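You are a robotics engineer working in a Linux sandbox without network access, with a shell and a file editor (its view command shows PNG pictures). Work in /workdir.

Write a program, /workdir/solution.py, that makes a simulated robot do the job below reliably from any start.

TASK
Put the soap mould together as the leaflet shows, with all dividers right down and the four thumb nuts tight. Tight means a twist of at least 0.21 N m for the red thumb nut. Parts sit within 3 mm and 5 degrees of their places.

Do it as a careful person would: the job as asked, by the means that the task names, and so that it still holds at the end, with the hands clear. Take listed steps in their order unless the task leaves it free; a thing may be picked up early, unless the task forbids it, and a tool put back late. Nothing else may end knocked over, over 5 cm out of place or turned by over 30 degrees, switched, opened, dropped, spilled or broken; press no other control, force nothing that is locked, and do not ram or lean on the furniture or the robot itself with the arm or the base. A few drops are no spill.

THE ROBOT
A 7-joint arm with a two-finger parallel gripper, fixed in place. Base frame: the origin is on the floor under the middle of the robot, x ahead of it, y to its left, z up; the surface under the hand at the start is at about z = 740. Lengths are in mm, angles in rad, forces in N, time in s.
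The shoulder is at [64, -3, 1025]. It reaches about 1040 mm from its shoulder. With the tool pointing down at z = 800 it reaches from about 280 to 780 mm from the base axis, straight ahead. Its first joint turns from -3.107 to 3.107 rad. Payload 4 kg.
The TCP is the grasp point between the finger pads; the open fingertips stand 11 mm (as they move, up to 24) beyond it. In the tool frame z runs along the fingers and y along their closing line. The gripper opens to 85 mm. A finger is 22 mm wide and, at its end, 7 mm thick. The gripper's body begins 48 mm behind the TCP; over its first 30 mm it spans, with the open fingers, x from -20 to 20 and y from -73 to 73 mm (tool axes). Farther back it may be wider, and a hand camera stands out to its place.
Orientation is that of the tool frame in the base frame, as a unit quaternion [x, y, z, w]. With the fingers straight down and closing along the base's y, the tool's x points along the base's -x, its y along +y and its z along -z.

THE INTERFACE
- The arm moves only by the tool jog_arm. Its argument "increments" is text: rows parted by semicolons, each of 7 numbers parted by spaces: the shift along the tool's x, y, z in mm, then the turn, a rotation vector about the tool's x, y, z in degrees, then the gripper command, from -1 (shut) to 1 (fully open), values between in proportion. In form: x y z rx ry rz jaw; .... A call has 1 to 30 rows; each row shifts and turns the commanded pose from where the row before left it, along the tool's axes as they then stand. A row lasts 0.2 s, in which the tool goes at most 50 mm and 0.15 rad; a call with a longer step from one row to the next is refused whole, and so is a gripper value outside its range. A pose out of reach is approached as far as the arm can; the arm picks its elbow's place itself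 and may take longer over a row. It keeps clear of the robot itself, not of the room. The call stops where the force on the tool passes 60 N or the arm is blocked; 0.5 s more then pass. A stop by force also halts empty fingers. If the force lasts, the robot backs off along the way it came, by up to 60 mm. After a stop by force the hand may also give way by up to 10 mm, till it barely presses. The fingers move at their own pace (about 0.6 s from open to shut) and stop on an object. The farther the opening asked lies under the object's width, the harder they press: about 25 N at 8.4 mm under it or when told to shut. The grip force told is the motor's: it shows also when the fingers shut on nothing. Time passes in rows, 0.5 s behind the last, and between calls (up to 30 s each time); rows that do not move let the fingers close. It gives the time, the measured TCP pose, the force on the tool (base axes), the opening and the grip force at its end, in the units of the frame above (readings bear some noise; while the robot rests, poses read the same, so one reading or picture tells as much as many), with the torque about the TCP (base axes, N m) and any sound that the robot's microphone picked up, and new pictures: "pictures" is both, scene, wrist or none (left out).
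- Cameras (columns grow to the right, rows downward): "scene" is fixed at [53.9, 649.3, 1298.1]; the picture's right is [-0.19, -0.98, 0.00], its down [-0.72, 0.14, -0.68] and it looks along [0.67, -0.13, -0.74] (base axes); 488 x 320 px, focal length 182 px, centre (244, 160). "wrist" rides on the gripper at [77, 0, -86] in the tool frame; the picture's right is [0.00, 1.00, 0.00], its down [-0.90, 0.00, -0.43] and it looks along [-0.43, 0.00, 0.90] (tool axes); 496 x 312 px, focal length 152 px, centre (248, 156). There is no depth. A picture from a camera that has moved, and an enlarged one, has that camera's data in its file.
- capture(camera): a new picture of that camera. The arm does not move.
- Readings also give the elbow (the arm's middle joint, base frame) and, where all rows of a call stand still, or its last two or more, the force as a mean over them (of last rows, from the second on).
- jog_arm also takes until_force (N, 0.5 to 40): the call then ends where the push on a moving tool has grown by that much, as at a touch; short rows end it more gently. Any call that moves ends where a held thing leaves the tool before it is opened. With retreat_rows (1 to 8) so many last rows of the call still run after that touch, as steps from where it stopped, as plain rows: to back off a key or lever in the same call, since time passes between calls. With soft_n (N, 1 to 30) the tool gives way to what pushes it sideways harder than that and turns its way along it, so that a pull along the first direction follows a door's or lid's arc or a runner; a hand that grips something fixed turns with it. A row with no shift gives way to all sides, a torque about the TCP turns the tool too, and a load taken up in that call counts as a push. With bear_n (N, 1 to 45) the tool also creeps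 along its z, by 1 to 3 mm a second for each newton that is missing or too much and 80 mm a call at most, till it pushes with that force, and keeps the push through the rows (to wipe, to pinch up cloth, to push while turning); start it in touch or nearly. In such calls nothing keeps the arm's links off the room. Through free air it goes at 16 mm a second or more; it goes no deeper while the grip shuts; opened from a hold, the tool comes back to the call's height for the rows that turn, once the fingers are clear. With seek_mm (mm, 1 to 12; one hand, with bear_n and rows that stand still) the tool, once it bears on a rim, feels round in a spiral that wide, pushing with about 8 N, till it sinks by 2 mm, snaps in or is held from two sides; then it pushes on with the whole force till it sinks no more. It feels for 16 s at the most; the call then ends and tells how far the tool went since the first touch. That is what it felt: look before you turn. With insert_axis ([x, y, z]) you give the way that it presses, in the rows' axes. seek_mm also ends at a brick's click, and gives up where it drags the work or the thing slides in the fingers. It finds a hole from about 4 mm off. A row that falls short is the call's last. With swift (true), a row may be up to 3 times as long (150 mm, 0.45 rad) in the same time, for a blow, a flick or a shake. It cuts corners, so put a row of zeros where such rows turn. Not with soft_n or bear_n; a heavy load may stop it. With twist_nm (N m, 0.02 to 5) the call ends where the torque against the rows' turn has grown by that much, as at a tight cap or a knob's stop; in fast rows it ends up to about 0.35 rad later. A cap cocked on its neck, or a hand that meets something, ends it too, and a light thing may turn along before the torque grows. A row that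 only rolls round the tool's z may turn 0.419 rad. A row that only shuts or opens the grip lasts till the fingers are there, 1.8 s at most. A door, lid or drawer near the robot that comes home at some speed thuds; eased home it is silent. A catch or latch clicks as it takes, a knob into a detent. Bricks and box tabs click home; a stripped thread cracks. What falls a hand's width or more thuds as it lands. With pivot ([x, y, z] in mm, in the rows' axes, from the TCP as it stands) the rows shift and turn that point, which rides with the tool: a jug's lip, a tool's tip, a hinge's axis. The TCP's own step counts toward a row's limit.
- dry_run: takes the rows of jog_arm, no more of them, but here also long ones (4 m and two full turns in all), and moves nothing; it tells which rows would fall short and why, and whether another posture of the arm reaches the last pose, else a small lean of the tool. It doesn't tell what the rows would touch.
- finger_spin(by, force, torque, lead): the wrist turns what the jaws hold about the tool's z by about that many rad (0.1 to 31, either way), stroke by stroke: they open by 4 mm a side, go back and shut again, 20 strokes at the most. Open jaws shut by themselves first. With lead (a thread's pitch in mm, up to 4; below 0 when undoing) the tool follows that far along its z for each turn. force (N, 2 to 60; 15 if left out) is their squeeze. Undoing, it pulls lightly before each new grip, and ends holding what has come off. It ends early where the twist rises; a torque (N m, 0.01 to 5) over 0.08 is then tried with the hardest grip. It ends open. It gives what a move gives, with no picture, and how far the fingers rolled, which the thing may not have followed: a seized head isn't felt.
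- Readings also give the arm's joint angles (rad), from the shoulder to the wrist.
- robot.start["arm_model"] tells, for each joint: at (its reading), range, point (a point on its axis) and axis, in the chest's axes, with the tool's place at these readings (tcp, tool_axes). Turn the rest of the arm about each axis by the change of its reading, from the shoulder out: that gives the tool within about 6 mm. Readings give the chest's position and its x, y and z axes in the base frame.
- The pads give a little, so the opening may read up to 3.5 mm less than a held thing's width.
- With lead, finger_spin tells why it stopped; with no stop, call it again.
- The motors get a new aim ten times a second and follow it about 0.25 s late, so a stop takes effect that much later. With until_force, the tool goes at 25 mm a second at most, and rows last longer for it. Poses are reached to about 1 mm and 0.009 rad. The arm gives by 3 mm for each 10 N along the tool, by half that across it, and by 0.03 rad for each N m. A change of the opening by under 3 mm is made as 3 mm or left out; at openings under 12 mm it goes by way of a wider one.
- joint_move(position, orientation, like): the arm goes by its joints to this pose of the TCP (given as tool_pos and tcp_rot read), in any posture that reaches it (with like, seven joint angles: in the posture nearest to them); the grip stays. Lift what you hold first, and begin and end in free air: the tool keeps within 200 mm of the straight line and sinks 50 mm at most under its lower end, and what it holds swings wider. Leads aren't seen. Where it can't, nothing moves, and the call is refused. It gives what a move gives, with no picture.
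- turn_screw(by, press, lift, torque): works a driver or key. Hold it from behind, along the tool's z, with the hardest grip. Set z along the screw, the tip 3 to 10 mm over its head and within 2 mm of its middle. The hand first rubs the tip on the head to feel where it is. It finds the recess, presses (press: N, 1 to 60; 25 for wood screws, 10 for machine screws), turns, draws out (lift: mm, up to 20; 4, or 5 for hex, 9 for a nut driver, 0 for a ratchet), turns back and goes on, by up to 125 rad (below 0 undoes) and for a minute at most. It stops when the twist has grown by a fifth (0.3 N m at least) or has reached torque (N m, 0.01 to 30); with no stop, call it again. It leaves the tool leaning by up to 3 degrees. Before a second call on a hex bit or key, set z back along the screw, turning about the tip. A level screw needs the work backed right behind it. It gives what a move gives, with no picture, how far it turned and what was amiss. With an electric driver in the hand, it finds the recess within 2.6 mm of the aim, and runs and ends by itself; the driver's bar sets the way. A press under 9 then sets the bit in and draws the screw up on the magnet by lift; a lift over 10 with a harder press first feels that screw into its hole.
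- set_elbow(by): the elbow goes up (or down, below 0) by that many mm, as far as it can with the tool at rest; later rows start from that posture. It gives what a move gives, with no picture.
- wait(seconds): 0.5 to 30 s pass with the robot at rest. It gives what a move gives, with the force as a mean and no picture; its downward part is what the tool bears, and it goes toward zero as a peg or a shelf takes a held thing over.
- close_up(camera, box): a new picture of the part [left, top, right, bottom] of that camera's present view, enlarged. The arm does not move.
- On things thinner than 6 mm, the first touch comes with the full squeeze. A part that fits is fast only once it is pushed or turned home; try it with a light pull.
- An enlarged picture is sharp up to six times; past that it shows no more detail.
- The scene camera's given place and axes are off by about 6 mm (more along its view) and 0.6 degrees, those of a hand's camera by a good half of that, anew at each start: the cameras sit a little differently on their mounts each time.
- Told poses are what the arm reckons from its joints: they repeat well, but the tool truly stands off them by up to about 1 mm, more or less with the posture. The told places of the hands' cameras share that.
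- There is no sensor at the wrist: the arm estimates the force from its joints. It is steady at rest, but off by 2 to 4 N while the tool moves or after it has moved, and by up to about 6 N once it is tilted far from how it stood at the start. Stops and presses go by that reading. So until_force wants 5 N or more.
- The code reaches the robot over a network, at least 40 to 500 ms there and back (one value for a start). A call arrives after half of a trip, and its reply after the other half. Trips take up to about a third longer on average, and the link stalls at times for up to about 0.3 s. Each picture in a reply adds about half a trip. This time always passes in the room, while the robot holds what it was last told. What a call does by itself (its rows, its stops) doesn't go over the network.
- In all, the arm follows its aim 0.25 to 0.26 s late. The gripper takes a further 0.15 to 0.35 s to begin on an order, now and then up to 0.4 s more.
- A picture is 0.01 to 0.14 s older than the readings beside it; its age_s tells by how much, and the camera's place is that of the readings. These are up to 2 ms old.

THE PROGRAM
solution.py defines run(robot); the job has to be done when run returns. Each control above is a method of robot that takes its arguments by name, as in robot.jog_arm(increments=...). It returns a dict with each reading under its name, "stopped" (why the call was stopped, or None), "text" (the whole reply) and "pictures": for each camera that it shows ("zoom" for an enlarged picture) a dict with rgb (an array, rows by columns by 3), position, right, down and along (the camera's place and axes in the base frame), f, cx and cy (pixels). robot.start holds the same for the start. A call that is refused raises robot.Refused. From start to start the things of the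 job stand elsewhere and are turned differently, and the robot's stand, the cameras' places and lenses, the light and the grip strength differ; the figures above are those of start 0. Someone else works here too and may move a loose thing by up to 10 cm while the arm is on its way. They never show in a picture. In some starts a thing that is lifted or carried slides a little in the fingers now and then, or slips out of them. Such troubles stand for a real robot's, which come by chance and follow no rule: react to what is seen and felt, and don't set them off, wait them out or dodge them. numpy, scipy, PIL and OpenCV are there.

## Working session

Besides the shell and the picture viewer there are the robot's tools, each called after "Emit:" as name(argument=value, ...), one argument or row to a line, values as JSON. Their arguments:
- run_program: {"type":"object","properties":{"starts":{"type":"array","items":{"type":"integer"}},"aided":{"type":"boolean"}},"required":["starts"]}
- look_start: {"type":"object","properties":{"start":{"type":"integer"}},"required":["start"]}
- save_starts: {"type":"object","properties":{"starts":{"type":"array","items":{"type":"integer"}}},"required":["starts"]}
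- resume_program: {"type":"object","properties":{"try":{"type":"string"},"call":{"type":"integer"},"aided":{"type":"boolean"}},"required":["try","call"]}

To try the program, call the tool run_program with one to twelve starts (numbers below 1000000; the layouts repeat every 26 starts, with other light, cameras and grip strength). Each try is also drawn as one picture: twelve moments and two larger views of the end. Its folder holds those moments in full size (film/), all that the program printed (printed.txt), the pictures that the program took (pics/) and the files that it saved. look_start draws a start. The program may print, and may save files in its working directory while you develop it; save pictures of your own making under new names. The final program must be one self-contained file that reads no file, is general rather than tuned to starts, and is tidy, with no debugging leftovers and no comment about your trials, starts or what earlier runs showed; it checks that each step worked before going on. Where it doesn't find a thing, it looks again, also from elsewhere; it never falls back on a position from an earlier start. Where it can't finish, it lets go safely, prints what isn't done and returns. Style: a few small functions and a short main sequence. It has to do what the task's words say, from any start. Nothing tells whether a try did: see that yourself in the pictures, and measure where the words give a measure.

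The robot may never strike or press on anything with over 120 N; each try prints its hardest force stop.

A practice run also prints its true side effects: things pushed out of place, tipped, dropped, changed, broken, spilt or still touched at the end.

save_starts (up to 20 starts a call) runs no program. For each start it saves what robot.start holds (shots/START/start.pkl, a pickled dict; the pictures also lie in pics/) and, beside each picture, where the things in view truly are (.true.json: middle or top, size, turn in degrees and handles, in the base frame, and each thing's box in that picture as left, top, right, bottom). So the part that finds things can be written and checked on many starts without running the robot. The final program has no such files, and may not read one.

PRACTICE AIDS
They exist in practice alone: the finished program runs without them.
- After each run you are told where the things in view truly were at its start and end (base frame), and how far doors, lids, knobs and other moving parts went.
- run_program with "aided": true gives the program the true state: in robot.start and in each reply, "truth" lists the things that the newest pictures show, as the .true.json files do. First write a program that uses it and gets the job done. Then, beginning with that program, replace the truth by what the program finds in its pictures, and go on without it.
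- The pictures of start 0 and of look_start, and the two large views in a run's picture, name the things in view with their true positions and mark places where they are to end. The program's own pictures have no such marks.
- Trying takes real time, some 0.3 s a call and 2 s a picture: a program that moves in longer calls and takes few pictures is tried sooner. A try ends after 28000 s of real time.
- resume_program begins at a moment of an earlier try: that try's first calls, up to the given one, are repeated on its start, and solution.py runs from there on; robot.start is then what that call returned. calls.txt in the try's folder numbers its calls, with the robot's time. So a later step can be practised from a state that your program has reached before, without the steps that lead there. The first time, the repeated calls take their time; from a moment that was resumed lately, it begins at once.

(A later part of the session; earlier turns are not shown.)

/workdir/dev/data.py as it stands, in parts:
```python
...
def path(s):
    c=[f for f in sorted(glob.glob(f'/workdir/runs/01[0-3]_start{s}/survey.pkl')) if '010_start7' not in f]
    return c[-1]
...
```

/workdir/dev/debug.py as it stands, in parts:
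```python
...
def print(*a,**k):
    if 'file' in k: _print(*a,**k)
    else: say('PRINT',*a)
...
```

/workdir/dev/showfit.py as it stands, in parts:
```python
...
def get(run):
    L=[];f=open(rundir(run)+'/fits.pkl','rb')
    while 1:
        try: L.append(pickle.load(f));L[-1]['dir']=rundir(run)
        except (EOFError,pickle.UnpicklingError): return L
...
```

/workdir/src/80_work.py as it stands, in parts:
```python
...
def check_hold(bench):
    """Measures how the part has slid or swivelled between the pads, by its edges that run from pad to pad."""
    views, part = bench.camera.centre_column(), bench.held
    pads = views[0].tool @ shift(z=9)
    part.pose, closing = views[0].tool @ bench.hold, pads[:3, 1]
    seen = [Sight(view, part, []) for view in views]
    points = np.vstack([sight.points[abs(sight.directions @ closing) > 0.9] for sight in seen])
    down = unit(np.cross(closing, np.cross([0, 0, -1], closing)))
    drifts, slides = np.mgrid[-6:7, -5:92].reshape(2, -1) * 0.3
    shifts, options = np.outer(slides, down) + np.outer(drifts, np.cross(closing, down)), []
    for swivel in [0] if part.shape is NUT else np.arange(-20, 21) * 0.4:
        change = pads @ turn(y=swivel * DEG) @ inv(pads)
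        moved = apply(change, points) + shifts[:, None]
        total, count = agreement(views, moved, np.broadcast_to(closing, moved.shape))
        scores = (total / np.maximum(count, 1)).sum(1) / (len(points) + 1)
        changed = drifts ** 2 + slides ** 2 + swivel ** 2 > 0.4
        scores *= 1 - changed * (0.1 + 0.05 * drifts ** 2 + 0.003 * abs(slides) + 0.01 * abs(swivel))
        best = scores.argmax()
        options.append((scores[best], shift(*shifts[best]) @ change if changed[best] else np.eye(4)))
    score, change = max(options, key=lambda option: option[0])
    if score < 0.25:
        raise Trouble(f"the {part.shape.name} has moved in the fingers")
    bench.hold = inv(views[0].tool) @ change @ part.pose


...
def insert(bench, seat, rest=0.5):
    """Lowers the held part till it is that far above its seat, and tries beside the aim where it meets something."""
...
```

```bash
cd /workdir && cat dev/h6.py dev/debug.py dev/pics.py; ls runs | tail -30; grep -n "changed" runs/058_start6/log.txt | tail -30
```

```text
from showfit import *
import time,types,collections
S=src('80');S=S[S.index('def check_hold'):S.index('def lift')].replace("    if score < 0.25:","    SC[0]=score,len(points)\n    if score < 0.25:");SC=[0];exec(S)
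R=collections.defaultdict(list)
for run in sys.argv[1:]:
    L=get(run);h=None
    for i,f in enumerate(L):
        cam=lambda V:types.SimpleNamespace(centre_column=lambda:V)
        if f['kind']=='fit' and len(f['others'])==0 and len(f['views'])==3 and f['shape']!='board':
            V=views(f);b=types.SimpleNamespace(camera=cam(V),held=Part(SH[f['shape']],None),hold=inv(V[0].tool)@f['p0']);measure_hold(b)
        if f['kind']!='hold': continue
        V=views(f);b.camera=cam(V)
        try: check_hold(b)
        except Trouble: print('TROUBLE',run,i)
        if not f['truth']: continue
        e=[(np.array(f['truth']['centre'])-Part(b.held.shape,V[0].tool@h).middle)@V[0].tool[:3,:3] for h in(f['h1'],b.hold)]
        d=gap(f['h1'],b.hold)/[1,1,1,DEG,DEG,DEG];R[f['shape']].append(np.r_[e[0],e[1],SC[0]])
        if abs(d).max()>.6 or SC[0][0]<.33: print(run,i,f['shape'],np.round(SC[0],2),'diff',d.round(1),'err old/new',e[0].round(1),e[1].round(1))
for k,v in R.items(): print(k,len(v),np.sqrt(np.mean(np.square(v),0))[:6].round(2),np.min(v,0)[6:])
import pickle,time,traceback
np.set_printoptions(suppress=True,linewidth=200,precision=2)
U=np.array([1,1,1,DEG,DEG,DEG]);B=[None];T0=time.time();CALLS=[0];NOW=[0];NFIT=[0];TRUTH=[[]];EVENTS=[];QS=[]
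LOGFILE=open('log.txt','w',buffering=1);FITS=open('fits.pkl','wb')
def say(*a): print(f'[{NOW[0]:.0f} c{CALLS[0]}]',*a,file=LOGFILE)
def event(*a): say('EVENT',*a);EVENTS.append(f'[{NOW[0]:.0f}] '+' '.join(map(str,a)))
def rec(views): return [dict(call=v.call,pose=v.pose,tool=v.tool,opening=v.opening,focal=v.focal,centre=v.centre) for v in views]
def plist(P): return [(p.shape.name,p.pose) for p in P]
def dump(**k): pickle.dump(k,FITS);FITS.flush();NFIT[0]+=1
def hook(name,owner=None):
    def deco(f):
        orig=getattr(owner,name) if owner else globals()[name]
        def w(*a,**k): return f(orig,*a,**k)
        if owner: setattr(owner,name,w)
        else: globals()[name]=w
    return deco
@hook('tile',Camera)
def _(o,self,box):
    v=o(self,box);v.call=CALLS[0];return v
@hook('fit')
def _(o,group,views,others,span,spread):
    part=group[0];g0=plist(group);p0=part.pose;q=o(group,views,others,span,spread)
    QS.append(q)
    if np.max(span)>1.6 or q<.3: say('  fit',NFIT[0],part.shape.name,'q%.2f'%q,gap(p0,part.pose)/U,'n',len(views))
    dump(kind='fit',shape=part.shape.name,p0=p0,p1=part.pose,group=g0,views=rec(views),others=plist([x for x in others if x is not part]),span=span,spread=spread,q=q)
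    return q
def nearest_truth(part):
    T=[t for t in TRUTH[0] if t['name'].split()[-1]==part.shape.name.split()[-1] and t['name'].split()[0] in part.shape.name+'red']
    return min(T,key=lambda t:norm(part.middle-t['centre'])) if T else None
@hook('check_hold')
def _(o,bench):
    h0=bench.hold;c0=CALLS[0];TRUTH[0]=[]
    try: o(bench)
    finally:
        p=Part(bench.held.shape,bench.arm.pose@bench.hold);t=nearest_truth(p);R=bench.arm.pose[:3,:3];d=gap(h0,bench.hold)/U
        err=(np.array(t['centre'])-p.middle)@R if t else None
        say('  HOLD',NFIT[0],p.shape.name,'changed',d,'true-est',err,t and (t['tilt'],t['foot_top_z']))
        if norm(d[:3])>1.5 or abs(d[4])>1 or (t and norm(err)>2.2): event('hold',p.shape.name,'changed',d[[0,2,4]].round(1),'err',err if err is None else err.round(1))
        dump(kind='hold',call=c0,shape=p.shape.name,h0=h0,h1=bench.hold,views=rec(COLUMN[0]),truth=t,width=bench.arm.width)
COLUMN=[None]
@hook('centre_column',Camera)
def _(o,self):
    COLUMN[0]=o(self);return COLUMN[0]
@hook('feel',Arm)
def _(o,self,*poses,**k):
    r=o(self,*poses,**k);say('  feel',k,r,'left',(poses[-1][:3,3]-self.pose[:3,3]),(gap(self.pose,poses[-1])/U)[3:],'F',self.reply['force'],'w',self.width);return r
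@hook('go',Arm)
def _(o,self,*poses,**k):
    o(self,*poses,**k);g=gap(self.pose,poses[-1])/U
    if norm(g[:3])>5 or norm(g[3:])>2: event('short',g.round(1),self.reply['joint angles'])
@hook('grip',Arm)
def _(o,self,w):
    o(self,w);say('  grip',round(w,1),self.width,self.reply['gripper_force'],'F',self.reply['force'],'J',self.reply['joint angles'],'pred',self.wrist_angles(self.pose))
@hook('plan')
def _(o,bench,part,goals):
    t=time.time();w=o(bench,part,goals)
    say('  plan',part.shape.name,len(goals),'cost %.1f'%w.cost,*([] if w.pose is None else['w',w.width,'open %.0f'%w.opening,(gap(w.pose@DOWN,w.tool)/U).round(),'tilt %.0f'%(tilt(w.tool)/DEG)]),'%.1fs'%(time.time()-t));return w
@hook('review')
def _(o,bench,index,part):
    TRUTH[0]=[]
    try: o(bench,index,part)
    finally:
        t=nearest_truth(part);e=min((gap(bench.board.pose@SEATS[index][1],part.pose@s)/U for s in symmetries(part.shape)),key=norm)
        say('PLACED',index,part.shape.name,index in bench.seated,e,t and t['foot_top_z'],np.round(QS[-4:],2))
        if index not in bench.seated or norm(e[:3])>2: event('placed',index,part.shape.name,index in bench.seated,e.round(1))
@hook('fit_next')
def _(o,bench,index):
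    save_state(bench,index);say('PART',index,SEATS[index][0].name)
    try: o(bench,index)
    except Exception as e:
        event('trouble',index,str(e)[:100]);say(traceback.format_exc()[-600:] if not isinstance(e,Trouble) else [f.name for f in traceback.extract_tb(e.__traceback__) if f.name not in('w','_')]);raise
@hook('search_lost')
def _(o,bench,shape,views):
    T=[t for t in TRUTH[0] if t['name'].split()[-1]==shape.name.split()[-1]];T=list({tuple(t['centre']):t for t in T}.values())
    dump(kind='lost',shape=shape.name,views=rec(views),parts=plist(bench.parts),truth=T,table=bench.table,missing=bench.missing(shape));n=len(bench.loose);i=NFIT[0]-1
    o(bench,shape,views)
    event('lost',i,shape.name,'found',[(p.middle.round(),p.pose[2,:3].round(2),(p.middle-nearest_truth(p)['centre']).round(1) if nearest_truth(p) else None) for p in bench.loose[n:]])
    say('   truth',T)
@hook('survey')
def _(o,bench,*a):
    TRUTH[0]=[];r=o(bench,*a);say('SURVEY missing',{s.name:bench.missing(s) for s in STANDING if bench.missing(s)});return r
@hook('calibrate')
def _(o,camera,board,views):
    q=o(camera,board,views);say('cal',q,gap(camera.told_mount,camera.mount)/U,board.pose[:3,3]);return q
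def watch(robot):
    for name in('jog_arm','finger_spin','joint_move','wait','close_up','capture','set_elbow','dry_run'):
        def w(f=getattr(robot,name),name=name,**k):
            CALLS[0]+=1;r=f(**k);NOW[0]=r.get('time_s',NOW[0])
            if name=='close_up': TRUTH[0]=TRUTH[0]+r.get('truth',[]);return r
            tail=r['text'].split('chest axes')[-1].split('\n',1)[-1].split('truth')[0][:400].replace('\n',' | ')
            if name=='finger_spin': say('  spin',r['tool_pos'],r['ft_torque'],tail)
            elif any(x in r['text'].lower() for x in('thud','click','crack','sound','slid','slip','left the')): event('text',tail[:120])
            elif r['stopped'] and 'as much as was asked' not in r['stopped']: event('stop',r['stopped'][:120])
            return r
        setattr(robot,name,w)
SH={s.name:s for s in(BOARD,LONG_WALL,SHORT_WALL,WHITE,BLUE,BAR,NUT,HOLDER)}
def save_state(b,index):
    st={k:v for k,v in b.arm.robot.start.items() if k!='pictures'};st['pictures']=dict(wrist=b.arm.robot.start['pictures']['wrist'])
    pickle.dump(dict(index=index,board=b.board.pose,holders=plist(b.holders),loose=plist(b.loose),seated={k:(p.shape.name,p.pose) for k,p in b.seated.items()},mount=b.camera.mount,jaw=b.arm.jaw,start=st,calls=CALLS[0]),open(f'state{CALLS[0]}.pkl','wb'))
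def load_state(robot,name):
    d=pickle.load(open(name,'rb'));now=robot.start;robot.start=d['start'];b=Bench(robot);b.arm.read(now);b.arm.resync();mk=lambda L:[Part(SH[n],p) for n,p in L]
    b.board.pose=d['board'];b.holders=mk(d['holders']);b.loose=mk(d['loose']);b.seated={k:mk([v])[0] for k,v in d['seated'].items()};b.camera.mount=d['mount'];b.arm.jaw=d['jaw']
    return b,d['index']
_print=print
def print(*a,**k):
    if 'file' in k: _print(*a,**k)
    else: say('PRINT',*a)
def finish(b):
    _print('\n'.join(e[:170] for e in EVENTS[:14]));_print('seated',sorted(b.seated),'sim',NOW[0],'real',round(time.time()-T0))
def run(robot):
    watch(robot)
    if RESUME: b,first=load_state(robot,RESUME)
    else: b,first=Bench(robot),0
    B[0]=b
    try:
        if not RESUME: prepare(b);survey(b)
        for index in range(first,LAST): fill_seat(b,index)
        PROBE(b)
    except (Trouble,robot.Refused) as e: event('STOPPED',e)
    except Exception: _print(traceback.format_exc()[-700:])
    free_hand(b);finish(b)
RESUME=None;PROBE=lambda b:0;LAST=14
@hook('drag')
def _(o,bench,part,goals):
    o(bench,part,goals);event('drag',part.shape.name,part.middle.round(),part.pose[2,:3].round(2),bench.drags[-1][1].round(2))
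@hook('straighten',Arm)
def _(o,self):
    j=self.reply['joint angles'];a=self.askew;o(self);say('  straighten',j,self.reply['joint angles'])
    if a and CALLS[0]>3: event('askew',j[:3],self.reply['joint angles'][:3])
@hook('let_go')
def _(o,bench):
    part=bench.held
    if 'divider' in part.shape.name and bench.arm.gripped>30:
        est=Part(part.shape,bench.arm.pose@bench.hold);TRUTH[0]=[];bench.camera.tile([165,52,331,156]);t=nearest_truth(est)
        o(bench);TRUTH[0]=[];bench.camera.tile([100,20,400,200]);u=nearest_truth(est)
        event('rest',part.shape.name,apply(inv(bench.board.pose),est.middle).round(1),'yaw',round((heading(est.pose)-heading(bench.board.pose))/DEG),'lean %.1f'%(np.arccos(est.pose[2,2])/DEG),
              t and ('err',((np.array(t['centre'])-est.middle)@est.pose[:3,:3]).round(1),t['tilt']),'after',u and (u['tilt'],u['foot_top_z']))
    else: o(bench)
@hook('measure_hold')
def _(o,bench,roll):
    h=bench.hold;o(bench,roll)
    if roll>1: say('  EDGEHOLD',(gap(h,bench.hold)/U),'roll %.1f'%(np.arcsin(bench.hold[2,2])/DEG),QS[-1])
import sys,glob,re
from PIL import Image, ImageDraw
def picmap(run):
    calls=[int(l.split()[0]) for l in open(f'/workdir/runs/{run}/calls.txt') if 'close_up' in l]
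    fs=sorted(glob.glob(f'/workdir/runs/{run}/pics/*_zoom.png'),key=lambda f:int(f.split('/')[-1].split('_')[0]))
    return dict(zip(calls,fs))
if __name__=='__main__':
    m=picmap(sys.argv[1]);ids=[int(a) for a in sys.argv[2:]]
    W=Image.new('RGB',(496*min(3,len(ids)),312*((len(ids)+2)//3)))
        im=Image.open(m[i]).convert('RGB').resize((496,312));ImageDraw.Draw(im).text((3,3),f'call {i} {m[i][-12:]}',fill='yellow');W.paste(im,(k%3*496,k//3*312))
    W.save('/workdir/v1.png')
046_start221
046_start222
046_start223
046_start224
046_start225
046_start226
046_start227
046_start228
046_start229
046_start230
046_start231
047_start227
047_start229
048_start229
049_start227
050_start227
051_start227
052_start227
053_start227
054_start0
054_start14
054_start213
054_start229
055_start14
056_start14
057_start210
058_start1
058_start12
058_start3
058_start6
112:[315 c215]   HOLD 68 short wall changed [-0. -0. -0. -0. -0.  0.] true-est [-0.93  0.21  0.97] (0, [871.0, 921.0])
169:[424 c296]   HOLD 106 short wall changed [-0.  0.  0.  0.  0. -0.] true-est [ 0.22 -0.62  0.49] (0, [871.0, 921.0])
172:[431 c304]   HOLD 110 short wall changed [ 0. -0. -0.  0.  0.  0.] true-est [ 0.15 -0.23  0.41] (0, [820.0, 870.0])
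194:[496 c346]   HOLD 126 white divider changed [ 0.  0.  0. -0.  0.  0.] true-est [-0.42  0.06  0.16] (0, [871.0, 919.0])
240:[612 c431]   HOLD 154 white divider changed [-0.  0. -0.  0.  0. -0.] true-est [-0.08  0.72  0.28] (0, [871.0, 919.0])
243:[617 c437]   HOLD 158 white divider changed [ 0.  0.  0. -0.  0. -0.] true-est [-0.47  0.58  0.88] (0, [820.0, 868.0])
265:[687 c479]   HOLD 175 white divider changed [-0.21  0.   -5.1   0.    0.4   0.  ] true-est [0.32 0.4  0.25] (0, [866.0, 914.0])
266:[687 c479] EVENT hold white divider changed [-0.2 -5.1  0.4] err [0.3 0.4 0.2]
269:[693 c485]   HOLD 179 white divider changed [ 0.  0. -0. -0. -0.  0.] true-est [0.1  0.68 0.15] (0, [819.0, 868.0])
292:[755 c523]   HOLD 197 blue divider changed [-0.  0.  0. -0.  0. -0.] true-est [0.18 0.21 6.6 ] (0, [864.0, 913.0])
293:[755 c523] EVENT hold blue divider changed [-0.  0.  0.] err [0.2 0.2 6.6]
337:[846 c606]   HOLD 223 blue divider changed [ 0.  0. -0.  0.  0. -0.] true-est [-0.57 -0.18  0.76] (0, [871.0, 919.0])
340:[851 c611]   HOLD 229 blue divider changed [-0.  0. -0.  0. -0.  0.] true-est [-0.12 -0.24  0.16] (0, [819.0, 868.0])
361:[911 c651]   HOLD 250 blue divider changed [-0.  0.  0. -0.  0.  0.] true-est [-0.75 -0.24  0.21] (0, [871.0, 919.0])
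364:[916 c656]   HOLD 256 blue divider changed [ 0. -0. -0. -0. -0.  0.] true-est [-0.63 -0.43 -0.39] (0, [821.0, 869.0])
386:[971 c697]   HOLD 278 clamp bar changed [ 0.  0. -0. -0. -0. -0.] true-est [-0.22 -0.33  0.79] (0, [870.0, 882.0])
389:[975 c703]   HOLD 280 clamp bar changed [ 0.  0. -0. -0.  0. -0.] true-est [ 0.29 -0.37  0.59] (0, [845.0, 857.0])
410:[1029 c744]   HOLD 299 clamp bar changed [0. 0. 0. 0. 0. 0.] true-est [0.56 0.05 0.25] (0, [871.0, 883.0])
413:[1033 c750]   HOLD 301 clamp bar changed [ 0. -0.  0. -0.  0. -0.] true-est [0.35 0.19 0.25] (0, [846.0, 858.0])
437:[1084 c789]   HOLD 321 thumb nut changed [ 0.  0.  0.  0. -0.  0.] true-est [ 0.1  -0.05  0.24] (0, [871.0, 887.0])
440:[1088 c795]   HOLD 323 thumb nut changed [ 0.  0.  0. -0.  0.  0.] true-est [ 0.11 -0.21 -0.27] (0, [847.0, 863.0])
460:[1124 c821]   HOLD 328 thumb nut changed [ 0.  0.  0. -0. -0.  0.] true-est [ 0.78 -0.11  0.38] (0, [871.0, 888.0])
506:[1235 c896]   HOLD 355 thumb nut changed [-1.8  0.   1.5 -0.   0.  -0. ] true-est [ 2.74  0.33 -2.7 ] (0, [875.0, 891.0])
507:[1235 c896] EVENT hold thumb nut changed [-1.8  1.5  0. ] err [ 2.7  0.3 -2.7]
510:[1240 c904]   HOLD 357 thumb nut changed [ 0.  0.  0. -0. -0. -0.] true-est [ 2.07 -0.08 -2.3 ] (0, [849.0, 865.0])
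511:[1240 c904] EVENT hold thumb nut changed [ 0.  0. -0.] err [ 2.1 -0.1 -2.3]
516:[1249 c916]   HOLD 359 thumb nut changed [ 0.  0. -0.  0.  0. -0.] true-est [ 2.48  0.21 -2.5 ] (0, [839.0, 855.0])
517:[1249 c916] EVENT hold thumb nut changed [ 0. -0.  0.] err [ 2.5  0.2 -2.5]
519:[1254 c922]   HOLD 360 thumb nut changed [ 0.  0. -0.  0.  0.  0.] true-est [ 2.2  -0.33 -2.1 ] (0, [839.0, 855.0])
520:[1254 c922] EVENT hold thumb nut changed [ 0. -0.  0.] err [ 2.2 -0.3 -2.1]
```

```bash
cd /workdir && grep -H "HOLD.*thumb nut" runs/0[3-5]*/log.txt | python -c "
import sys,re
import numpy as np
n=0
for l in sys.stdin:
    m=re.findall(r'\[([-\d\. e]+)\]',l.split('changed')[1])
    if len(m)<2: continue
    c=np.array(m[0].split(),float);e=np.array(m[1].split(),float);n+=1
    if abs(c[:3]).max()>0.2 or abs(e).max()>1.5: print(l.strip()[:200])
print(n)
"; sed -n 455,530p runs/058_start6/log.txt | cut -c1-220
```

```text
runs/033_start102/log.txt:[1260 c644]   HOLD 264 thumb nut changed [-0. -0.  0.  0.  0.  0.] true-est [ 0.95 -0.24 -1.55] (0, [847.0, 863.0])
runs/058_start3/log.txt:[2416 c1586]   HOLD 572 thumb nut changed [-0. -0.  0.  0.  0.  0.] true-est [ 1.63  0.45 -1.17] (2, [871.0, 889.0])
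runs/058_start3/log.txt:[2474 c1625]   HOLD 581 thumb nut changed [ 0.  0.  0. -0.  0. -0.] true-est [ 1.83 -0.09 -0.94] (0, [847.0, 863.0])
runs/058_start6/log.txt:[1235 c896]   HOLD 355 thumb nut changed [-1.8  0.   1.5 -0.   0.  -0. ] true-est [ 2.74  0.33 -2.7 ] (0, [875.0, 891.0])
runs/058_start6/log.txt:[1240 c904]   HOLD 357 thumb nut changed [ 0.  0.  0. -0. -0. -0.] true-est [ 2.07 -0.08 -2.3 ] (0, [849.0, 865.0])
runs/058_start6/log.txt:[1249 c916]   HOLD 359 thumb nut changed [ 0.  0. -0.  0.  0. -0.] true-est [ 2.48  0.21 -2.5 ] (0, [839.0, 855.0])
runs/058_start6/log.txt:[1254 c922]   HOLD 360 thumb nut changed [ 0.  0. -0.  0.  0.  0.] true-est [ 2.2  -0.33 -2.1 ] (0, [839.0, 855.0])
103
[1112 c809]   feel {'force': 8, 'step': 6} False left [-0.45  0.09  0.01] [ 0.23 -0.11 -0.  ] F [1.2, 0.7, 2.6] w 39.2
[1112 c810]   fit 326 thumb nut q0.86 [-0.28  0.05 -0.01  0.    0.    0.  ] n 1
[1113 c811]   feel {'force': 8} False left [-0.43 -0.16 -0.1 ] [ 0.23 -0.11 -0.  ] F [0.6, 0.2, 2.6] w 39.2
[1116 c812]   feel {'force': 8, 'step': 4} False left [-0.43  0.34 -0.2 ] [ 0.23 -0.11 -0.  ] F [-0.3, 0.5, 0.4] w 39.2
[1117 c813]   grip 0 28.1 27.8 F [-0.4, 0.6, 0.7] J [-0.478, 0.588, 0.059, 2.217, -0.091, 0.335, 0.613] pred [-0.01  0.33  0.51]
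[1124 c821]   HOLD 328 thumb nut changed [ 0.  0.  0. -0. -0.  0.] true-est [ 0.78 -0.11  0.38] (0, [871.0, 888.0])
[1126 c822]   grip 34.1 34.0 0.0 F [0.3, -0.5, 1.9] J [-0.394, 0.78, -0.134, 1.175, 0.099, 1.192, 1.504] pred [0.   1.19 1.57]
[1127 c823]   grip 0 0.0 22.5 F [0.3, -0.5, 2.0] J [-0.394, 0.78, -0.134, 1.175, 0.099, 1.192, 1.504] pred [0.   1.19 1.57]
[1127 c823] EVENT trouble 11 DROPPED [ 2.  -1.4  0.   0.   0.   0. ]
[1127 c823] ['fit_next']
[1127 c823] PRINT w: DROPPED [ 2.  -1.4  0.   0.   0.   0. ].
[1129 c824]   grip 10.0 10.0 0.0 F [0.5, -0.5, 1.9] J [-0.394, 0.78, -0.134, 1.175, 0.099, 1.192, 1.504] pred [0.   1.19 1.57]
[1137 c827]   grip 85 84.8 0.0 F [3.0, -1.8, 0.0] J [-0.234, 0.209, 0.124, 1.48, -0.03, 1.454, 0.04] pred [0.   1.45 0.01]
[1139 c829]   straighten [-0.234, 0.209, 0.124, 1.48, -0.03, 1.454, 0.04] [-0.312, 0.162, 0.023, 1.538, -0.007, 1.44, 0.049]
[1167 c864]   fit 329 board q0.85 [-0.63  0.01  0.1   0.   -0.   -0.06] n 28
[1167 c864]   fit 330 thumb nut q0.13 [-1.02  1.87  0.   -0.    0.   -0.  ] n 28
[1167 c864]   fit 331 thumb nut q0.87 [ 0.06  0.07 -0.01  0.    0.    0.  ] n 28
[1167 c864]   fit 332 thumb nut q0.90 [0.17 0.17 0.   0.   0.   0.  ] n 28
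[1167 c864]   fit 333 thumb nut q0.28 [-2.7  -0.28  0.18  0.    0.    0.  ] n 28
[1167 c864]   fit 334 thumb nut q0.15 [-0.77 -2.18 -0.34  0.    0.    0.  ] n 28
[1167 c864]   fit 335 thumb nut q0.30 [-0.28  1.32  0.19  0.    0.    0.  ] n 28
[1167 c864]   fit 336 thumb nut q0.17 [-0.76 -0.31 -0.01  0.    0.    0.  ] n 28
[1167 c864]   fit 337 thumb nut q0.15 [-3.46 -3.59 -0.25  0.    0.    0.  ] n 28
[1167 c864]   fit 338 thumb nut q0.19 [-3.11 -1.33 -0.08  0.    0.    0.  ] n 28
[1167 c864]   fit 339 thumb nut q0.16 [-0.4  -0.4   0.02  0.    0.    0.  ] n 28
[1167 c864]   fit 340 thumb nut q0.05 [ 0.43 -1.21  0.02  0.    0.    0.  ] n 28
[1167 c864]   fit 341 thumb nut q0.16 [-3.22 -2.15 -0.22  0.    0.    0.  ] n 28
[1167 c864] SURVEY missing {'thumb nut': 1}
[1182 c879]   fit 343 thumb nut q0.24 [-1.93 -3.54 -0.52 -1.67  3.64  0.04] n 40
[1182 c879]   fit 344 thumb nut q0.38 [ 0.12  1.49 -0.87 -0.16  1.86  0.  ] n 40
[1182 c879]   fit 345 thumb nut q0.25 [-0.32  0.55 -0.32 -1.15  1.5   0.  ] n 40
[1182 c879]   fit 346 thumb nut q0.21 [-2.54 -1.25  0.1   2.89 -3.31  0.03] n 40
[1182 c879]   fit 347 thumb nut q0.20 [ 1.99  2.47  0.5  -1.2  -0.02  0.02] n 40
[1182 c879]   fit 348 thumb nut q0.13 [-4.09  3.39  0.09 -1.54  0.81  0.03] n 40
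[1182 c879]   fit 349 thumb nut q0.38 [ 2.15  0.87 -0.96  0.39  1.73  0.03] n 40
[1182 c879]   fit 350 thumb nut q0.44 [-3.94  2.78 -0.07 -0.19  1.82 -0.  ] n 40
[1182 c879]   fit 351 thumb nut q0.24 [ 2.4   3.04  0.36  0.48 -1.87  0.  ] n 40
[1182 c879] EVENT lost 342 thumb nut found []
[1182 c879]    truth [{'name': 'red thumb nut', 'centre': [272.0, 36.0, 748.0], 'size': [28.0, 28.0, 16.0], 'yaw': 75.0, 'tilt': 0, 'foot_top_z': [740.0, 756.0]}, {'name': 'red thumb nut', 'centre': [360.0, 52.0, 748.0],
[1182 c879] PART 11 thumb nut
[1182 c879]   plan thumb nut 1 cost 0.0 w 28.0 open 38 [  0.   0. -12.   0.   0.  -0.] tilt 0 0.1s
[1182 c879]   plan thumb nut 1 cost 11.5 w 28.0 open 41 [  0.   0. -12.  -6.  -1.   0.] tilt 6 0.4s
[1182 c879]   plan thumb nut 1 cost 0.0 w 28.0 open 38 [  0.   0. -12.   0.   0.  -0.] tilt 0 0.1s
[1216 c881]   fit 352 thumb nut q0.89 [-0.22 -0.11 -0.    0.    0.    0.  ] n 1
[1216 c881]   plan thumb nut 1 cost 0.0 w 28.0 open 38 [  0.   0. -12.   0.   0.  -0.] tilt 0 0.2s
[1218 c882]   grip 38.0 38.0 0.1 F [1.1, 0.1, 1.6] J [0.056, 0.241, -0.134, 2.18, 0.049, 0.724, 0.035] pred [0.   0.72 0.09]
[1222 c884]   feel {'force': 8, 'step': 6} False left [-0.29 -0.17 -0.26] [-0.03  0.23 -0.18] F [1.9, 0.0, 1.7] w 38.0
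[1222 c885]   fit 353 thumb nut q0.86 [ 0.35  0.04 -0.01  0.    0.    0.  ] n 1
[1223 c886]   feel {'force': 8} False left [-0.35 -0.24  0.03] [-0.01  0.11 -0.18] F [1.1, -0.3, 1.0] w 38.0
[1226 c887]   feel {'force': 8, 'step': 4} False left [-0.15 -0.04 -0.37] [-0.03  0.23 -0.18] F [2.3, -0.2, 2.2] w 38.0
[1227 c888]   grip 0 26.0 27.6 F [2.6, -0.1, 2.4] J [0.124, 0.56, -0.061, 2.314, 0.122, 0.272, -0.035] pred [0.   0.27 0.09]
[1235 c896]   HOLD 355 thumb nut changed [-1.8  0.   1.5 -0.   0.  -0. ] true-est [ 2.74  0.33 -2.7 ] (0, [875.0, 891.0])
[1235 c896] EVENT hold thumb nut changed [-1.8  1.5  0. ] err [ 2.7  0.3 -2.7]
[1235 c900]   fit 356 board q0.83 [ 0.28 -0.24 -0.11  0.    0.    0.04] n 4
[1240 c901]   feel {'force': 6, 'step': 4} False left [ 0.08 -0.73 -0.37] [-0.08 -0.01  0.  ] F [-0.4, 0.0, 2.0] w 25.6
[1240 c904]   HOLD 357 thumb nut changed [ 0.  0.  0. -0. -0. -0.] true-est [ 2.07 -0.08 -2.3 ] (0, [849.0, 865.0])
[1240 c904] EVENT hold thumb nut changed [ 0.  0. -0.] err [ 2.1 -0.1 -2.3]
[1240 c908]   fit 358 board q0.82 [ 0.03 -0.07 -0.09  0.    0.    0.01] n 4
[1244 c910]   feel {'force': 6, 'step': 1.3} False left [-0.28 -0.85 -0.25] [-0.08 -0.01 -0.01] F [0.4, 0.0, 2.5] w 25.6
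[1246 c911]   feel {'force': 6, 'step': 1.3} False left [-0.58 -0.55 -0.25] [-0.08 -0.01 -0.01] F [0.2, 1.0, 1.4] w 25.6
[1248 c912]   feel {'force': 6, 'step': 1.3} True left [-0.48 -0.55 -4.15] [-0.08 -0.01 -0.01] F [1.7, 0.1, 1.1] w 25.6
[1249 c916]   HOLD 359 thumb nut changed [ 0.  0. -0.  0.  0. -0.] true-est [ 2.48  0.21 -2.5 ] (0, [839.0, 855.0])
[1249 c916] EVENT hold thumb nut changed [ 0. -0.  0.] err [ 2.5  0.2 -2.5]
[1253 c918]   feel {'force': 6, 'step': 1.3} True left [-1.14 -0.32 -4.15] [-0.08 -0.01 -0.01] F [0.2, 0.2, 2.9] w 25.6
[1254 c922]   HOLD 360 thumb nut changed [ 0.  0. -0.  0.  0.  0.] true-est [ 2.2  -0.33 -2.1 ] (0, [839.0, 855.0])
[1254 c922] EVENT hold thumb nut changed [ 0. -0.  0.] err [ 2.2 -0.3 -2.1]
[1258 c924]   feel {'force': 6, 'step': 1.3} False left [-1.72  0.02 -4.25] [ 0.26  0.1  -0.01] F [1.4, -0.8, 6.7] w 25.6
[1259 c925] EVENT text heard: thud
[1259 c925]   grip 36 36.0 0.0 F [1.9, -1.3, 0.9] J [-0.426, 0.826, -0.201, 1.23, 0.169, 1.098, 1.454] pred [-0.    1.09  1.56]
[1260 c926]   grip 36.0 36.0 0.0 F [1.9, -1.4, 0.9] J [-0.426, 0.826, -0.201, 1.23, 0.169, 1.098, 1.454] pred [-0.    1.09  1.56]
[1263 c928]   grip 46.0 46.0 0.1 F [0.0, 0.4, -0.3] J [-0.428, 0.782, -0.208, 1.178, 0.162, 1.194, 1.461] pred [-0.    1.18  1.56]
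```

```bash
cd /workdir && grep -h "grip 0 2[4-9]\.\|grip 0 30" runs/0[3-5]*/log.txt | awk '{print $5}' | sort -n | uniq -c | tr '\n' ';'; python dev/pics.py 058_start6 889 890 891 894 895 896
```

```text
      1 25.9;      6 26.0;      3 26.1;      4 26.4;      1 26.7;      2 26.8;      1 26.9;      1 27.1;      7 27.2;      1 27.3;      3 27.5;      4 27.6;      1 27.7;      4 27.9;      8 28.0;      4 28.1;      1 28.2;
```

View /workdir/v1.png

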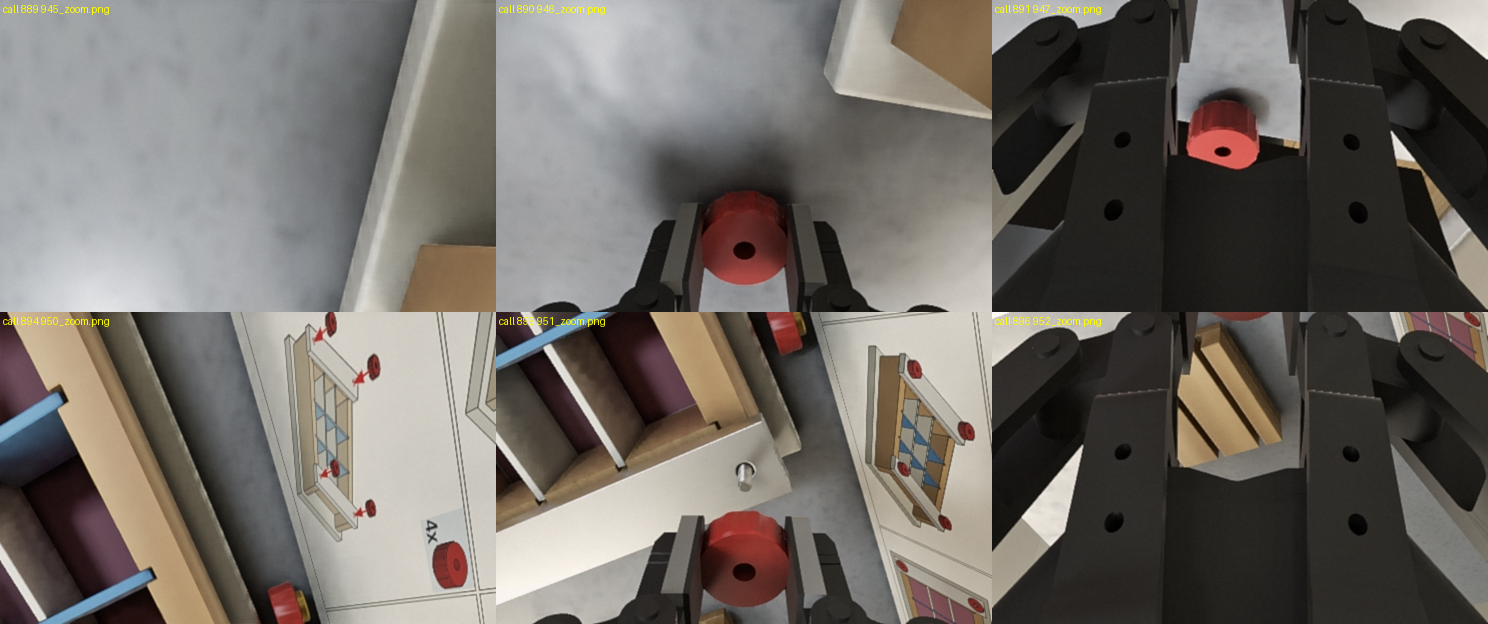

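```bash
cd /workdir && sed -n '886,897p' runs/058_start6/calls.txt | cut -c1-900; ls runs/058_start6 | head -30; python - <<'E'
import pickle,sys
sys.path.insert(0,'dev')
from showfit import *
L=get('058_start6')
for i in (353,354,355,357):
    f=L[i];print(i,f['kind'],f['shape'])
    for k in('p0','p1','h0','h1'):
        if k in f: print(k,f[k][:3,3].round(2))
    print('tool',f['views'][0]['tool'][:3,3].round(2), f.get('truth'))
E
```

```text
886 1223.4 s jog_arm
887 1226.2 s jog_arm
888 1227.4 s jog_arm
889 1227.4 s close_up
890 1227.5 s close_up
891 1227.6 s close_up
892 1229.5 s jog_arm
893 1235.3 s jog_arm
894 1235.4 s close_up
895 1235.5 s close_up
896 1235.6 s close_up
897 1235.7 s close_up
calls.txt
events.txt
film
film.png
fits.pkl
log.txt
pics
printed.txt
solution.py
state103.pkl
state150.pkl
state196.pkl
state279.pkl
state326.pkl
state410.pkl
state458.pkl
state505.pkl
state57.pkl
state589.pkl
state633.pkl
state678.pkl
state725.pkl
state772.pkl
state804.pkl
state879.pkl
353 fit thumb nut
p0 [360.21  52.33 756.18]
p1 [360.55  52.46 756.18]
tool [360.37  52.69 810.8 ] None
354 fit thumb nut
p0 [360.33  52.68 756.25]
p1 [360.08  52.78 756.18]
tool [360.59  52.72 769.07] None
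355 hold thumb nut
h0 [-0.45 -0.16 12.9 ]
h1 [-2.25 -0.16 11.4 ]
tool [ 613.37 -187.52  899.63] {'name': 'red thumb nut', 'centre': [614.0, -187.0, 883.0], 'size': [28.0, 28.0, 16.0], 'yaw': -41.0, 'tilt': 0, 'foot_top_z': [875.0, 891.0]}
357 hold thumb nut
h0 [-2.25 -0.16 11.4 ]
h1 [-2.25 -0.16 11.4 ]
tool [ 613.38 -186.06  873.76] {'name': 'red thumb nut', 'centre': [613.0, -186.0, 857.0], 'size': [28.0, 28.0, 16.0], 'yaw': -41.0, 'tilt': 0, 'foot_top_z': [849.0, 865.0]}
```

```bash
cd /workdir && wc runs/058_start6/events.txt; grep -n "^12[0-6][0-9]\| 12[0-6][0-9]\." runs/058_start6/events.txt | head -40; head -20 runs/058_start6/events.txt
```

```text
  16  218 1227 runs/058_start6/events.txt
[253] hold short wall changed [ 0.  -4.5  0. ] err [-0.2  0.1  0.7]
[319] trouble 3 DROPPED [-12.7  29.9  -0.   -0.   -0.   -0.1]
[396] lost 99 short wall found [(array([530.,   9., 804.]), array([ 0.53,  0.85, -0.  ]), array([-0.3,  0. ,  0.5]))]
[404] short [ -58.4 -108.    26.7   -0.1    0.1    0. ] [0.925, 1.426, 1.108, 0.646, 0.124, 2.053, -0.817]
[499] trouble 4 DROPPED [ 10.8 -16.6  -0.    0.   -0.   -0. ]
[579] lost 147 white divider found [(array([533., -93., 811.]), array([-0.3 , -0.01,  0.96]), array([-0.4, -0.2,  0.7]))]
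[687] hold white divider changed [-0.2 -5.1  0.4] err [0.3 0.4 0.2]
[755] hold blue divider changed [-0.  0.  0.] err [0.2 0.2 6.6]
[758] trouble 6 DROPPED [-8.9 12.6  0.  -0.   0.  -0.1]
[827] lost 216 blue divider found [(array([ 523., -102.,  833.]), array([0.02, 0.  , 1.  ]), array([-0.3,  0.4,  0.2]))]
[1127] trouble 11 DROPPED [ 2.  -1.4  0.   0.   0.   0. ]
[1182] lost 342 thumb nut found []
[1235] hold thumb nut changed [-1.8  1.5  0. ] err [ 2.7  0.3 -2.7]
[1240] hold thumb nut changed [ 0.  0. -0.] err [ 2.1 -0.1 -2.3]
[1249] hold thumb nut changed [ 0. -0.  0.] err [ 2.5  0.2 -2.5]
[1254] hold thumb nut changed [ 0. -0.  0.] err [ 2.2 -0.3 -2.1]
[1259] text heard: thud
```

```bash
cd /workdir && sed -i 's/np.mgrid\[-6:7, -5:92\]/np.mgrid[-6:7, -24:92]/' src/80_work.py && sed -i 's/measure_hold(b)/measure_hold(b,0.05)/' dev/h6.py && cd dev && time python h6.py 058_start6 058_start1 058_start3 058_start12 047_start227 047_start229 054_start0 054_start213 054_start229 2>&1 | cut -c1-200 | tail -50
```

```text
058_start6 355 thumb nut [0.52 8.  ] diff [ 0.9 -0.   1.8 -0.  -0.  -0. ] err old/new [ 3.   0.6 -2.8] [ 2.1  0.6 -1. ]
058_start6 357 thumb nut [ 0.64 11.  ] diff [ 0.9 -0.   1.8  0.  -0.  -0. ] err old/new [ 2.2 -0.2 -2.6] [ 1.3 -0.2 -0.8]
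058_start6 359 thumb nut [ 0.66 11.  ] diff [ 0.9 -0.   1.8 -0.  -0.   0. ] err old/new [ 2.7  0.1 -2.8] [ 1.8  0.1 -1. ]
058_start6 360 thumb nut [ 0.65 11.  ] diff [ 0.9 -0.   1.8 -0.  -0.  -0. ] err old/new [ 2.4 -0.3 -2.6] [ 1.5 -0.3 -0.8]
058_start1 280 blue divider [ 0.88 60.  ] diff [ 0.2  0.2  0.  -0.7 -0.  -0. ] err old/new [0.1 0.  0.1] [-0.   0.1  0.2]
058_start3 416 blue divider [0.57 9.  ] diff [-0.4 -0.   2.1 -0.  -1.6 -0. ] err old/new [ -3.1  -0.1 -14.6] [ -3.5  -0.1 -12.5]
058_start3 417 blue divider [0.68 9.  ] diff [ 0.3 -0.   1.2 -0.  -0.4 -0. ] err old/new [ -2.5  -0.3 -15.1] [ -3.   -0.3 -14. ]
058_start3 418 blue divider [0.68 6.  ] diff [ 0.3 -0.   1.2 -0.  -0.4 -0. ] err old/new [ -3.5  -0.  -14.2] [ -4.   -0.  -13.1]
058_start3 419 blue divider [0.71 6.  ] diff [ 0.3 -0.   1.2 -0.  -0.4 -0. ] err old/new [ -2.4  -0.  -15. ] [ -2.9  -0.  -13.8]
TROUBLE 054_start213 63
054_start213 63 long wall [0. 0.] diff [-0. -0. -0.  0.  0.  0.] err old/new [ 0.5  0.6 -0.4] [ 0.5  0.6 -0.4]
long wall 44 [0.57 0.36 0.41 0.57 0.36 0.41] [0. 0.]
short wall 45 [0.42 0.52 0.47 0.42 0.52 0.47] [ 0.5 16. ]
white divider 42 [0.75 0.48 1.91 0.75 0.48 1.91] [ 0.42 15.  ]
blue divider 78 [1.02 0.47 7.54 1.09 0.47 7.41] [0.43 3.  ]
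clamp bar 51 [0.47 0.55 0.88 0.47 0.55 0.88] [ 0.74 11.  ]
thumb nut 38 [1.18 0.34 1.14 1.   0.34 0.79] [0.46 8.  ]
real	3m0.893s
user	2m43.195s
sys	0m2.960s
```

```bash
cd /workdir && grep -n "HOLD 40[0-9]\|HOLD 41[0-9]" runs/058_start3/log.txt | head -3; awk '/HOLD 39[0-9]/{f=1} f{print} /HOLD 419/{exit}' runs/058_start3/log.txt | cut -c1-200 | head -80; cat runs/058_start3/events.txt | cut -c1-200
```

```text
637:[1766 c1103]   HOLD 401 blue divider changed [ 0. -0.  0.  0. -0.  0.] true-est [ 0.31 -0.58 -0.25] (0, [821.0, 869.0])
641:[1777 c1114]   HOLD 407 blue divider changed [ 0.  0. -0. -0. -0. -0.] true-est [ 0.81 -0.04  0.15] (0, [812.0, 860.0])
643:[1783 c1120]   HOLD 408 blue divider changed [ 0. -0.  0. -0. -0.  0.] true-est [-0.17 -0.34  0.35] (0, [811.0, 860.0])
[1760 c1098]   HOLD 395 blue divider changed [ 0.  0. -0.  0. -0. -0.] true-est [-0.01 -0.03 -0.45] (0, [872.0, 920.0])
[1760 c1099]   fit 396 board q0.70 [ 0.42 -0.35 -0.05  0.   -0.   -0.03] n 1
[1766 c1100]   feel {'force': 6, 'step': 4} False left [-0.37  0.   -0.17] [ 0.01 -0.04 -0.02] F [1.0, 2.9, 1.1] w 3.9
[1766 c1103]   HOLD 401 blue divider changed [ 0. -0.  0.  0. -0.  0.] true-est [ 0.31 -0.58 -0.25] (0, [821.0, 869.0])
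[1766 c1107]   fit 402 board q0.74 [ 0.37  0.06 -0.11  0.   -0.    0.01] n 4
[1774 c1109]   feel {'force': 6, 'step': 1.3} False left [-0.28 -0.31 -0.08] [ 0.   -0.04 -0.11] F [2.1, 1.8, -0.2] w 3.9
[1776 c1110]   feel {'force': 6, 'step': 1.3} True left [-0.38 -0.41 -4.28] [ 0.03 -0.65 -0.11] F [-0.7, 1.2, -1.6] w 3.9
[1777 c1114]   HOLD 407 blue divider changed [ 0.  0. -0. -0. -0. -0.] true-est [ 0.81 -0.04  0.15] (0, [812.0, 860.0])
[1782 c1116]   feel {'force': 6, 'step': 1.3} True left [ 0.39  0.75 -3.78] [ 0.05 -0.14 -0.11] F [-0.7, 1.9, 0.3] w 3.9
[1783 c1120]   HOLD 408 blue divider changed [ 0. -0.  0. -0. -0.  0.] true-est [-0.17 -0.34  0.35] (0, [811.0, 860.0])
[1788 c1122]   feel {'force': 6, 'step': 1.3} True left [ 0.04  0.53 -4.08] [ 0.03 -0.65 -0.11] F [0.5, 1.6, 0.0] w 3.9
[1790 c1126]   HOLD 409 blue divider changed [ 0.  0.  0.  0.  0. -0.] true-est [ 0.01 -0.72 -0.36] (1, [811.0, 860.0])
[1794 c1128]   feel {'force': 6, 'step': 1.3} True left [-1.02 -0.66 -3.58] [ 0.01 -1.17 -0.11] F [-0.2, 2.2, 1.3] w 3.9
[1796 c1132]   HOLD 410 blue divider changed [ 0.  0.  0.  0. -0.  0.] true-est [0.25 0.07 0.24] (1, [810.0, 861.0])
[1801 c1134]   feel {'force': 6, 'step': 1.3} True left [-1.34 -0.86 -2.78] [-0.04 -1.32 -0.  ] F [0.6, 0.8, -0.9] w 3.9
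[1802 c1138]   HOLD 411 blue divider changed [ 0. -0.  0. -0.  0. -0.] true-est [-0.13 -0.14 -0.37] (2, [809.0, 861.0])
[1807 c1140]   feel {'force': 6, 'step': 1.3} False left [-2.03 -1.56 -2.88] [-0.04 -1.32  0.15] F [1.2, 0.8, 3.5] w 3.9
[1811 c1141]   feel {'force': 6, 'step': 1.3} False left [-0.53  0.34 -1.18] [ 0.25 -0.3   0.15] F [-0.4, 2.9, 6.1] w 3.9
[1813 c1142]   feel {'force': 6, 'step': 1.3} True left [  0.27   0.44 -11.38] [0.21 0.06 0.15] F [1.5, -1.2, 0.9] w 3.9
[1814 c1146]   HOLD 412 blue divider changed [ -0.58   0.   -10.28  -0.    -3.6   -0.  ] true-est [ -1.84  -0.57 -12.28] (15, [777.0, 860.0])
[1814 c1146] EVENT hold blue divider changed [ -0.6 -10.3  -3.6] err [ -1.8  -0.6 -12.3]
[1819 c1148]   feel {'force': 6, 'step': 1.3} False left [ 0.25  0.6  -0.2 ] [-0.11  0.47 -0.31] F [1.2, 0.5, -0.4] w 3.9
[1821 c1149]   feel {'force': 6, 'step': 1.3} True left [ -0.15   0.6  -14.8 ] [-0.15  0.58 -0.31] F [1.0, 0.8, 1.4] w 3.9
[1823 c1153]   HOLD 413 blue divider changed [-0.  0.  0.  0.  0.  0.] true-est [ -0.84  -0.35 -11.99] (11, [778.0, 853.0])
[1823 c1153] EVENT hold blue divider changed [-0.  0.  0.] err [ -0.8  -0.4 -12. ]
[1827 c1155]   feel {'force': 6, 'step': 1.3} True left [  1.96   3.24 -14.8 ] [-0.08  0.73  0.05] F [1.3, 0.8, -1.6] w 3.9
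[1829 c1159]   HOLD 414 blue divider changed [ 0. -0.  0.  0. -0. -0.] true-est [ -1.02  -0.03 -12.27] (11, [778.0, 852.0])
[1829 c1159] EVENT hold blue divider changed [ 0.  0. -0.] err [ -1.   -0.  -12.3]
[1833 c1161]   feel {'force': 6, 'step': 1.3} True left [  1.15   1.08 -15.  ] [-0.04  0.37  0.15] F [-2.0, 0.0, 1.6] w 3.9
[1835 c1165]   HOLD 415 blue divider changed [ 1.82  0.   -3.82  0.    4.    0.  ] true-est [ -2.03  -0.41 -15.56] (11, [777.0, 851.0])
[1835 c1165] EVENT hold blue divider changed [ 1.8 -3.8  4. ] err [ -2.   -0.4 -15.6]
[1839 c1167]   feel {'force': 6, 'step': 1.3} True left [  1.86   1.76 -12.11] [0.07 0.77 0.15] F [-0.5, 1.6, 0.6] w 3.9
[1841 c1171]   HOLD 416 blue divider changed [ 1.8  -0.    1.49  0.    2.    0.  ] true-est [ -2.9   -0.18 -14.31] (12, [777.0, 855.0])
[1841 c1171] EVENT hold blue divider changed [1.8 1.5 2. ] err [ -2.9  -0.2 -14.3]
[1845 c1173]   feel {'force': 6, 'step': 1.3} True left [ -1.01  -0.43 -15.6 ] [-0.04 -0.05  0.15] F [3.3, 1.2, 0.3] w 3.9
[1847 c1177]   HOLD 417 blue divider changed [-0.  0. -0. -0.  0. -0.] true-est [ -2.21  -0.42 -14.74] (15, [776.0, 859.0])
[1847 c1177] EVENT hold blue divider changed [-0. -0.  0.] err [ -2.2  -0.4 -14.7]
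[1852 c1179]   feel {'force': 6, 'step': 1.3} True left [ -0.67   0.48 -15.1 ] [ 0.21 -0.31  0.15] F [1.5, -0.3, -1.6] w 3.9
[1853 c1183]   HOLD 418 blue divider changed [-0. -0.  0. -0.  0. -0.] true-est [ -3.34  -0.49 -13.99] (15, [774.0, 858.0])
[1853 c1183] EVENT hold blue divider changed [-0.  0.  0.] err [ -3.3  -0.5 -14. ]
[1858 c1185]   feel {'force': 6, 'step': 1.3} True left [  0.28  -0.6  -15.3 ] [ 0.06 -0.26 -0.21] F [1.6, 3.8, -0.5] w 3.9
[1859 c1189]   HOLD 419 blue divider changed [0. 0. 0. 0. 0. 0.] true-est [ -1.93  -0.32 -14.83] (15, [776.0, 860.0])
[295] trouble 2 DROPPED [ 12.1 -19.7  -0.   -0.    0.    0. ]
[382] lost 82 short wall found [(array([630., 228., 746.]), array([-0.,  1., -0.]), array([0.4, 0.8, 0.4]))]
[485] drag short wall [630. 228. 746.] [-0.  1. -0.] [0.77 0.64 0.  ]
[485] trouble 3 the short wall had to be drawn out first
[579] lost 135 short wall found [(array([668., 251., 746.]), array([ 0.  , -1.  ,  0.01]), array([0.4, 0.2, 0.3]))]
[732] placed 3 short wall False [-0.9 -0.3  1.4 -0.5  1.4 -0.2]
[732] trouble 3 the short wall is not where it was put
[821] lost 193 short wall found [(array([425., 405., 785.]), array([-0., -0.,  1.]), array([ 0.4,  0.2, -0.1]))]
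[948] trouble 4 DROPPED [24.2 17.6  0.   0.  -0.  -0. ]
[1031] lost 241 white divider found [(array([529., 368., 810.]), array([0.29, 0.  , 0.96]), array([ 0.2, -0.4,  0.2]))]
[1245] trouble 6 DROPPED [-5.7 -7.5  0.  -0.   0.   0. ]
[1328] lost 310 blue divider found [(array([554., 312., 811.]), array([-0.02, -1.  , -0.06]), array([ 0.5, -0.2,  0.5]))]
[1364] text stopped in row 1: the held thing left the tool; the commanded pose is now the measured one
[1364] trouble 6 the fingers missed the blue divider
[1453] lost 334 blue divider found [(array([535., 327., 811.]), array([-0.02, -1.  , -0.  ]), array([0.3, 0.2, 0.2]))]
[1515] rest blue divider [-105.6  -76.4   73.8] yaw 70 lean 4.2 ('err', array([-0.6,  0. , -0.1]), 4) after (5, [810.0, 858.0])
[1584] hold blue divider changed [-0.1 -1.2 -0.4] err [ -0.9  -0.7 -14.1]
[1592] hold blue divider changed [ 0. -0.  0.] err [ -1.2  -0.6 -15. ]
[1598] hold blue divider changed [0. 0. 0.] err [ -1.3  -0.3 -14.9]
[1604] hold blue divider changed [-0.  0. -0.] err [ -0.8  -0.1 -15.3]
[1610] hold blue divider changed [ 0. -0. -0.] err [ -0.6  -0.6 -15. ]
[1617] hold blue divider changed [ 0.  0. -0.] err [ -0.9  -1.  -15.5]
[1623] hold blue divider changed [-0. -0.  0.] err [ -0.9  -0.6 -14.8]
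[1629] hold blue divider changed [-0.  0.  0.] err [ -1.3  -0.6 -15. ]
[1635] hold blue divider changed [ 0. -0.  0.] err [ -1.4  -1.1 -15.6]
[1641] hold blue divider changed [0. 0. 0.] err [ -1.    0.  -15.4]
[1647] hold blue divider changed [ 0. -0. -0.] err [ -1.5  -0.7 -15.7]
[1653] hold blue divider changed [ 0. -0. -0.] err [ -1.5  -0.4 -15.6]
[1653] trouble 6 the blue divider does not go in
[1736] lost 388 blue divider found [(array([519., 321., 814.]), array([0.27, 0.  , 0.96]), array([-0. ,  0.4,  0.3]))]
[1814] hold blue divider changed [ -0.6 -10.3  -3.6] err [ -1.8  -0.6 -12.3]
[1823] hold blue divider changed [-0.  0.  0.] err [ -0.8  -0.4 -12. ]
[1829] hold blue divider changed [ 0.  0. -0.] err [ -1.   -0.  -12.3]
[1835] hold blue divider changed [ 1.8 -3.8  4. ] err [ -2.   -0.4 -15.6]
[1841] hold blue divider changed [1.8 1.5 2. ] err [ -2.9  -0.2 -14.3]
[1847] hold blue divider changed [-0. -0.  0.] err [ -2.2  -0.4 -14.7]
[1853] hold blue divider changed [-0.  0.  0.] err [ -3.3  -0.5 -14. ]
[1859] hold blue divider changed [0. 0. 0.] err [ -1.9  -0.3 -14.8]
[1859] trouble 6 the blue divider does not go in
[1937] lost 438 blue divider found [(array([520., 321., 814.]), array([0.27, 0.  , 0.96]), array([-0.3, -0.2,  0.3]))]
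[2300] trouble 10 DROPPED [ 14.7 -12.9  -0.    0.   -0.   -0. ]
[2393] lost 566 thumb nut found [(array([359., 378., 829.]), array([0.07, 0.01, 1.  ]), array([ 0. ,  0.4, -0.6]))]
```

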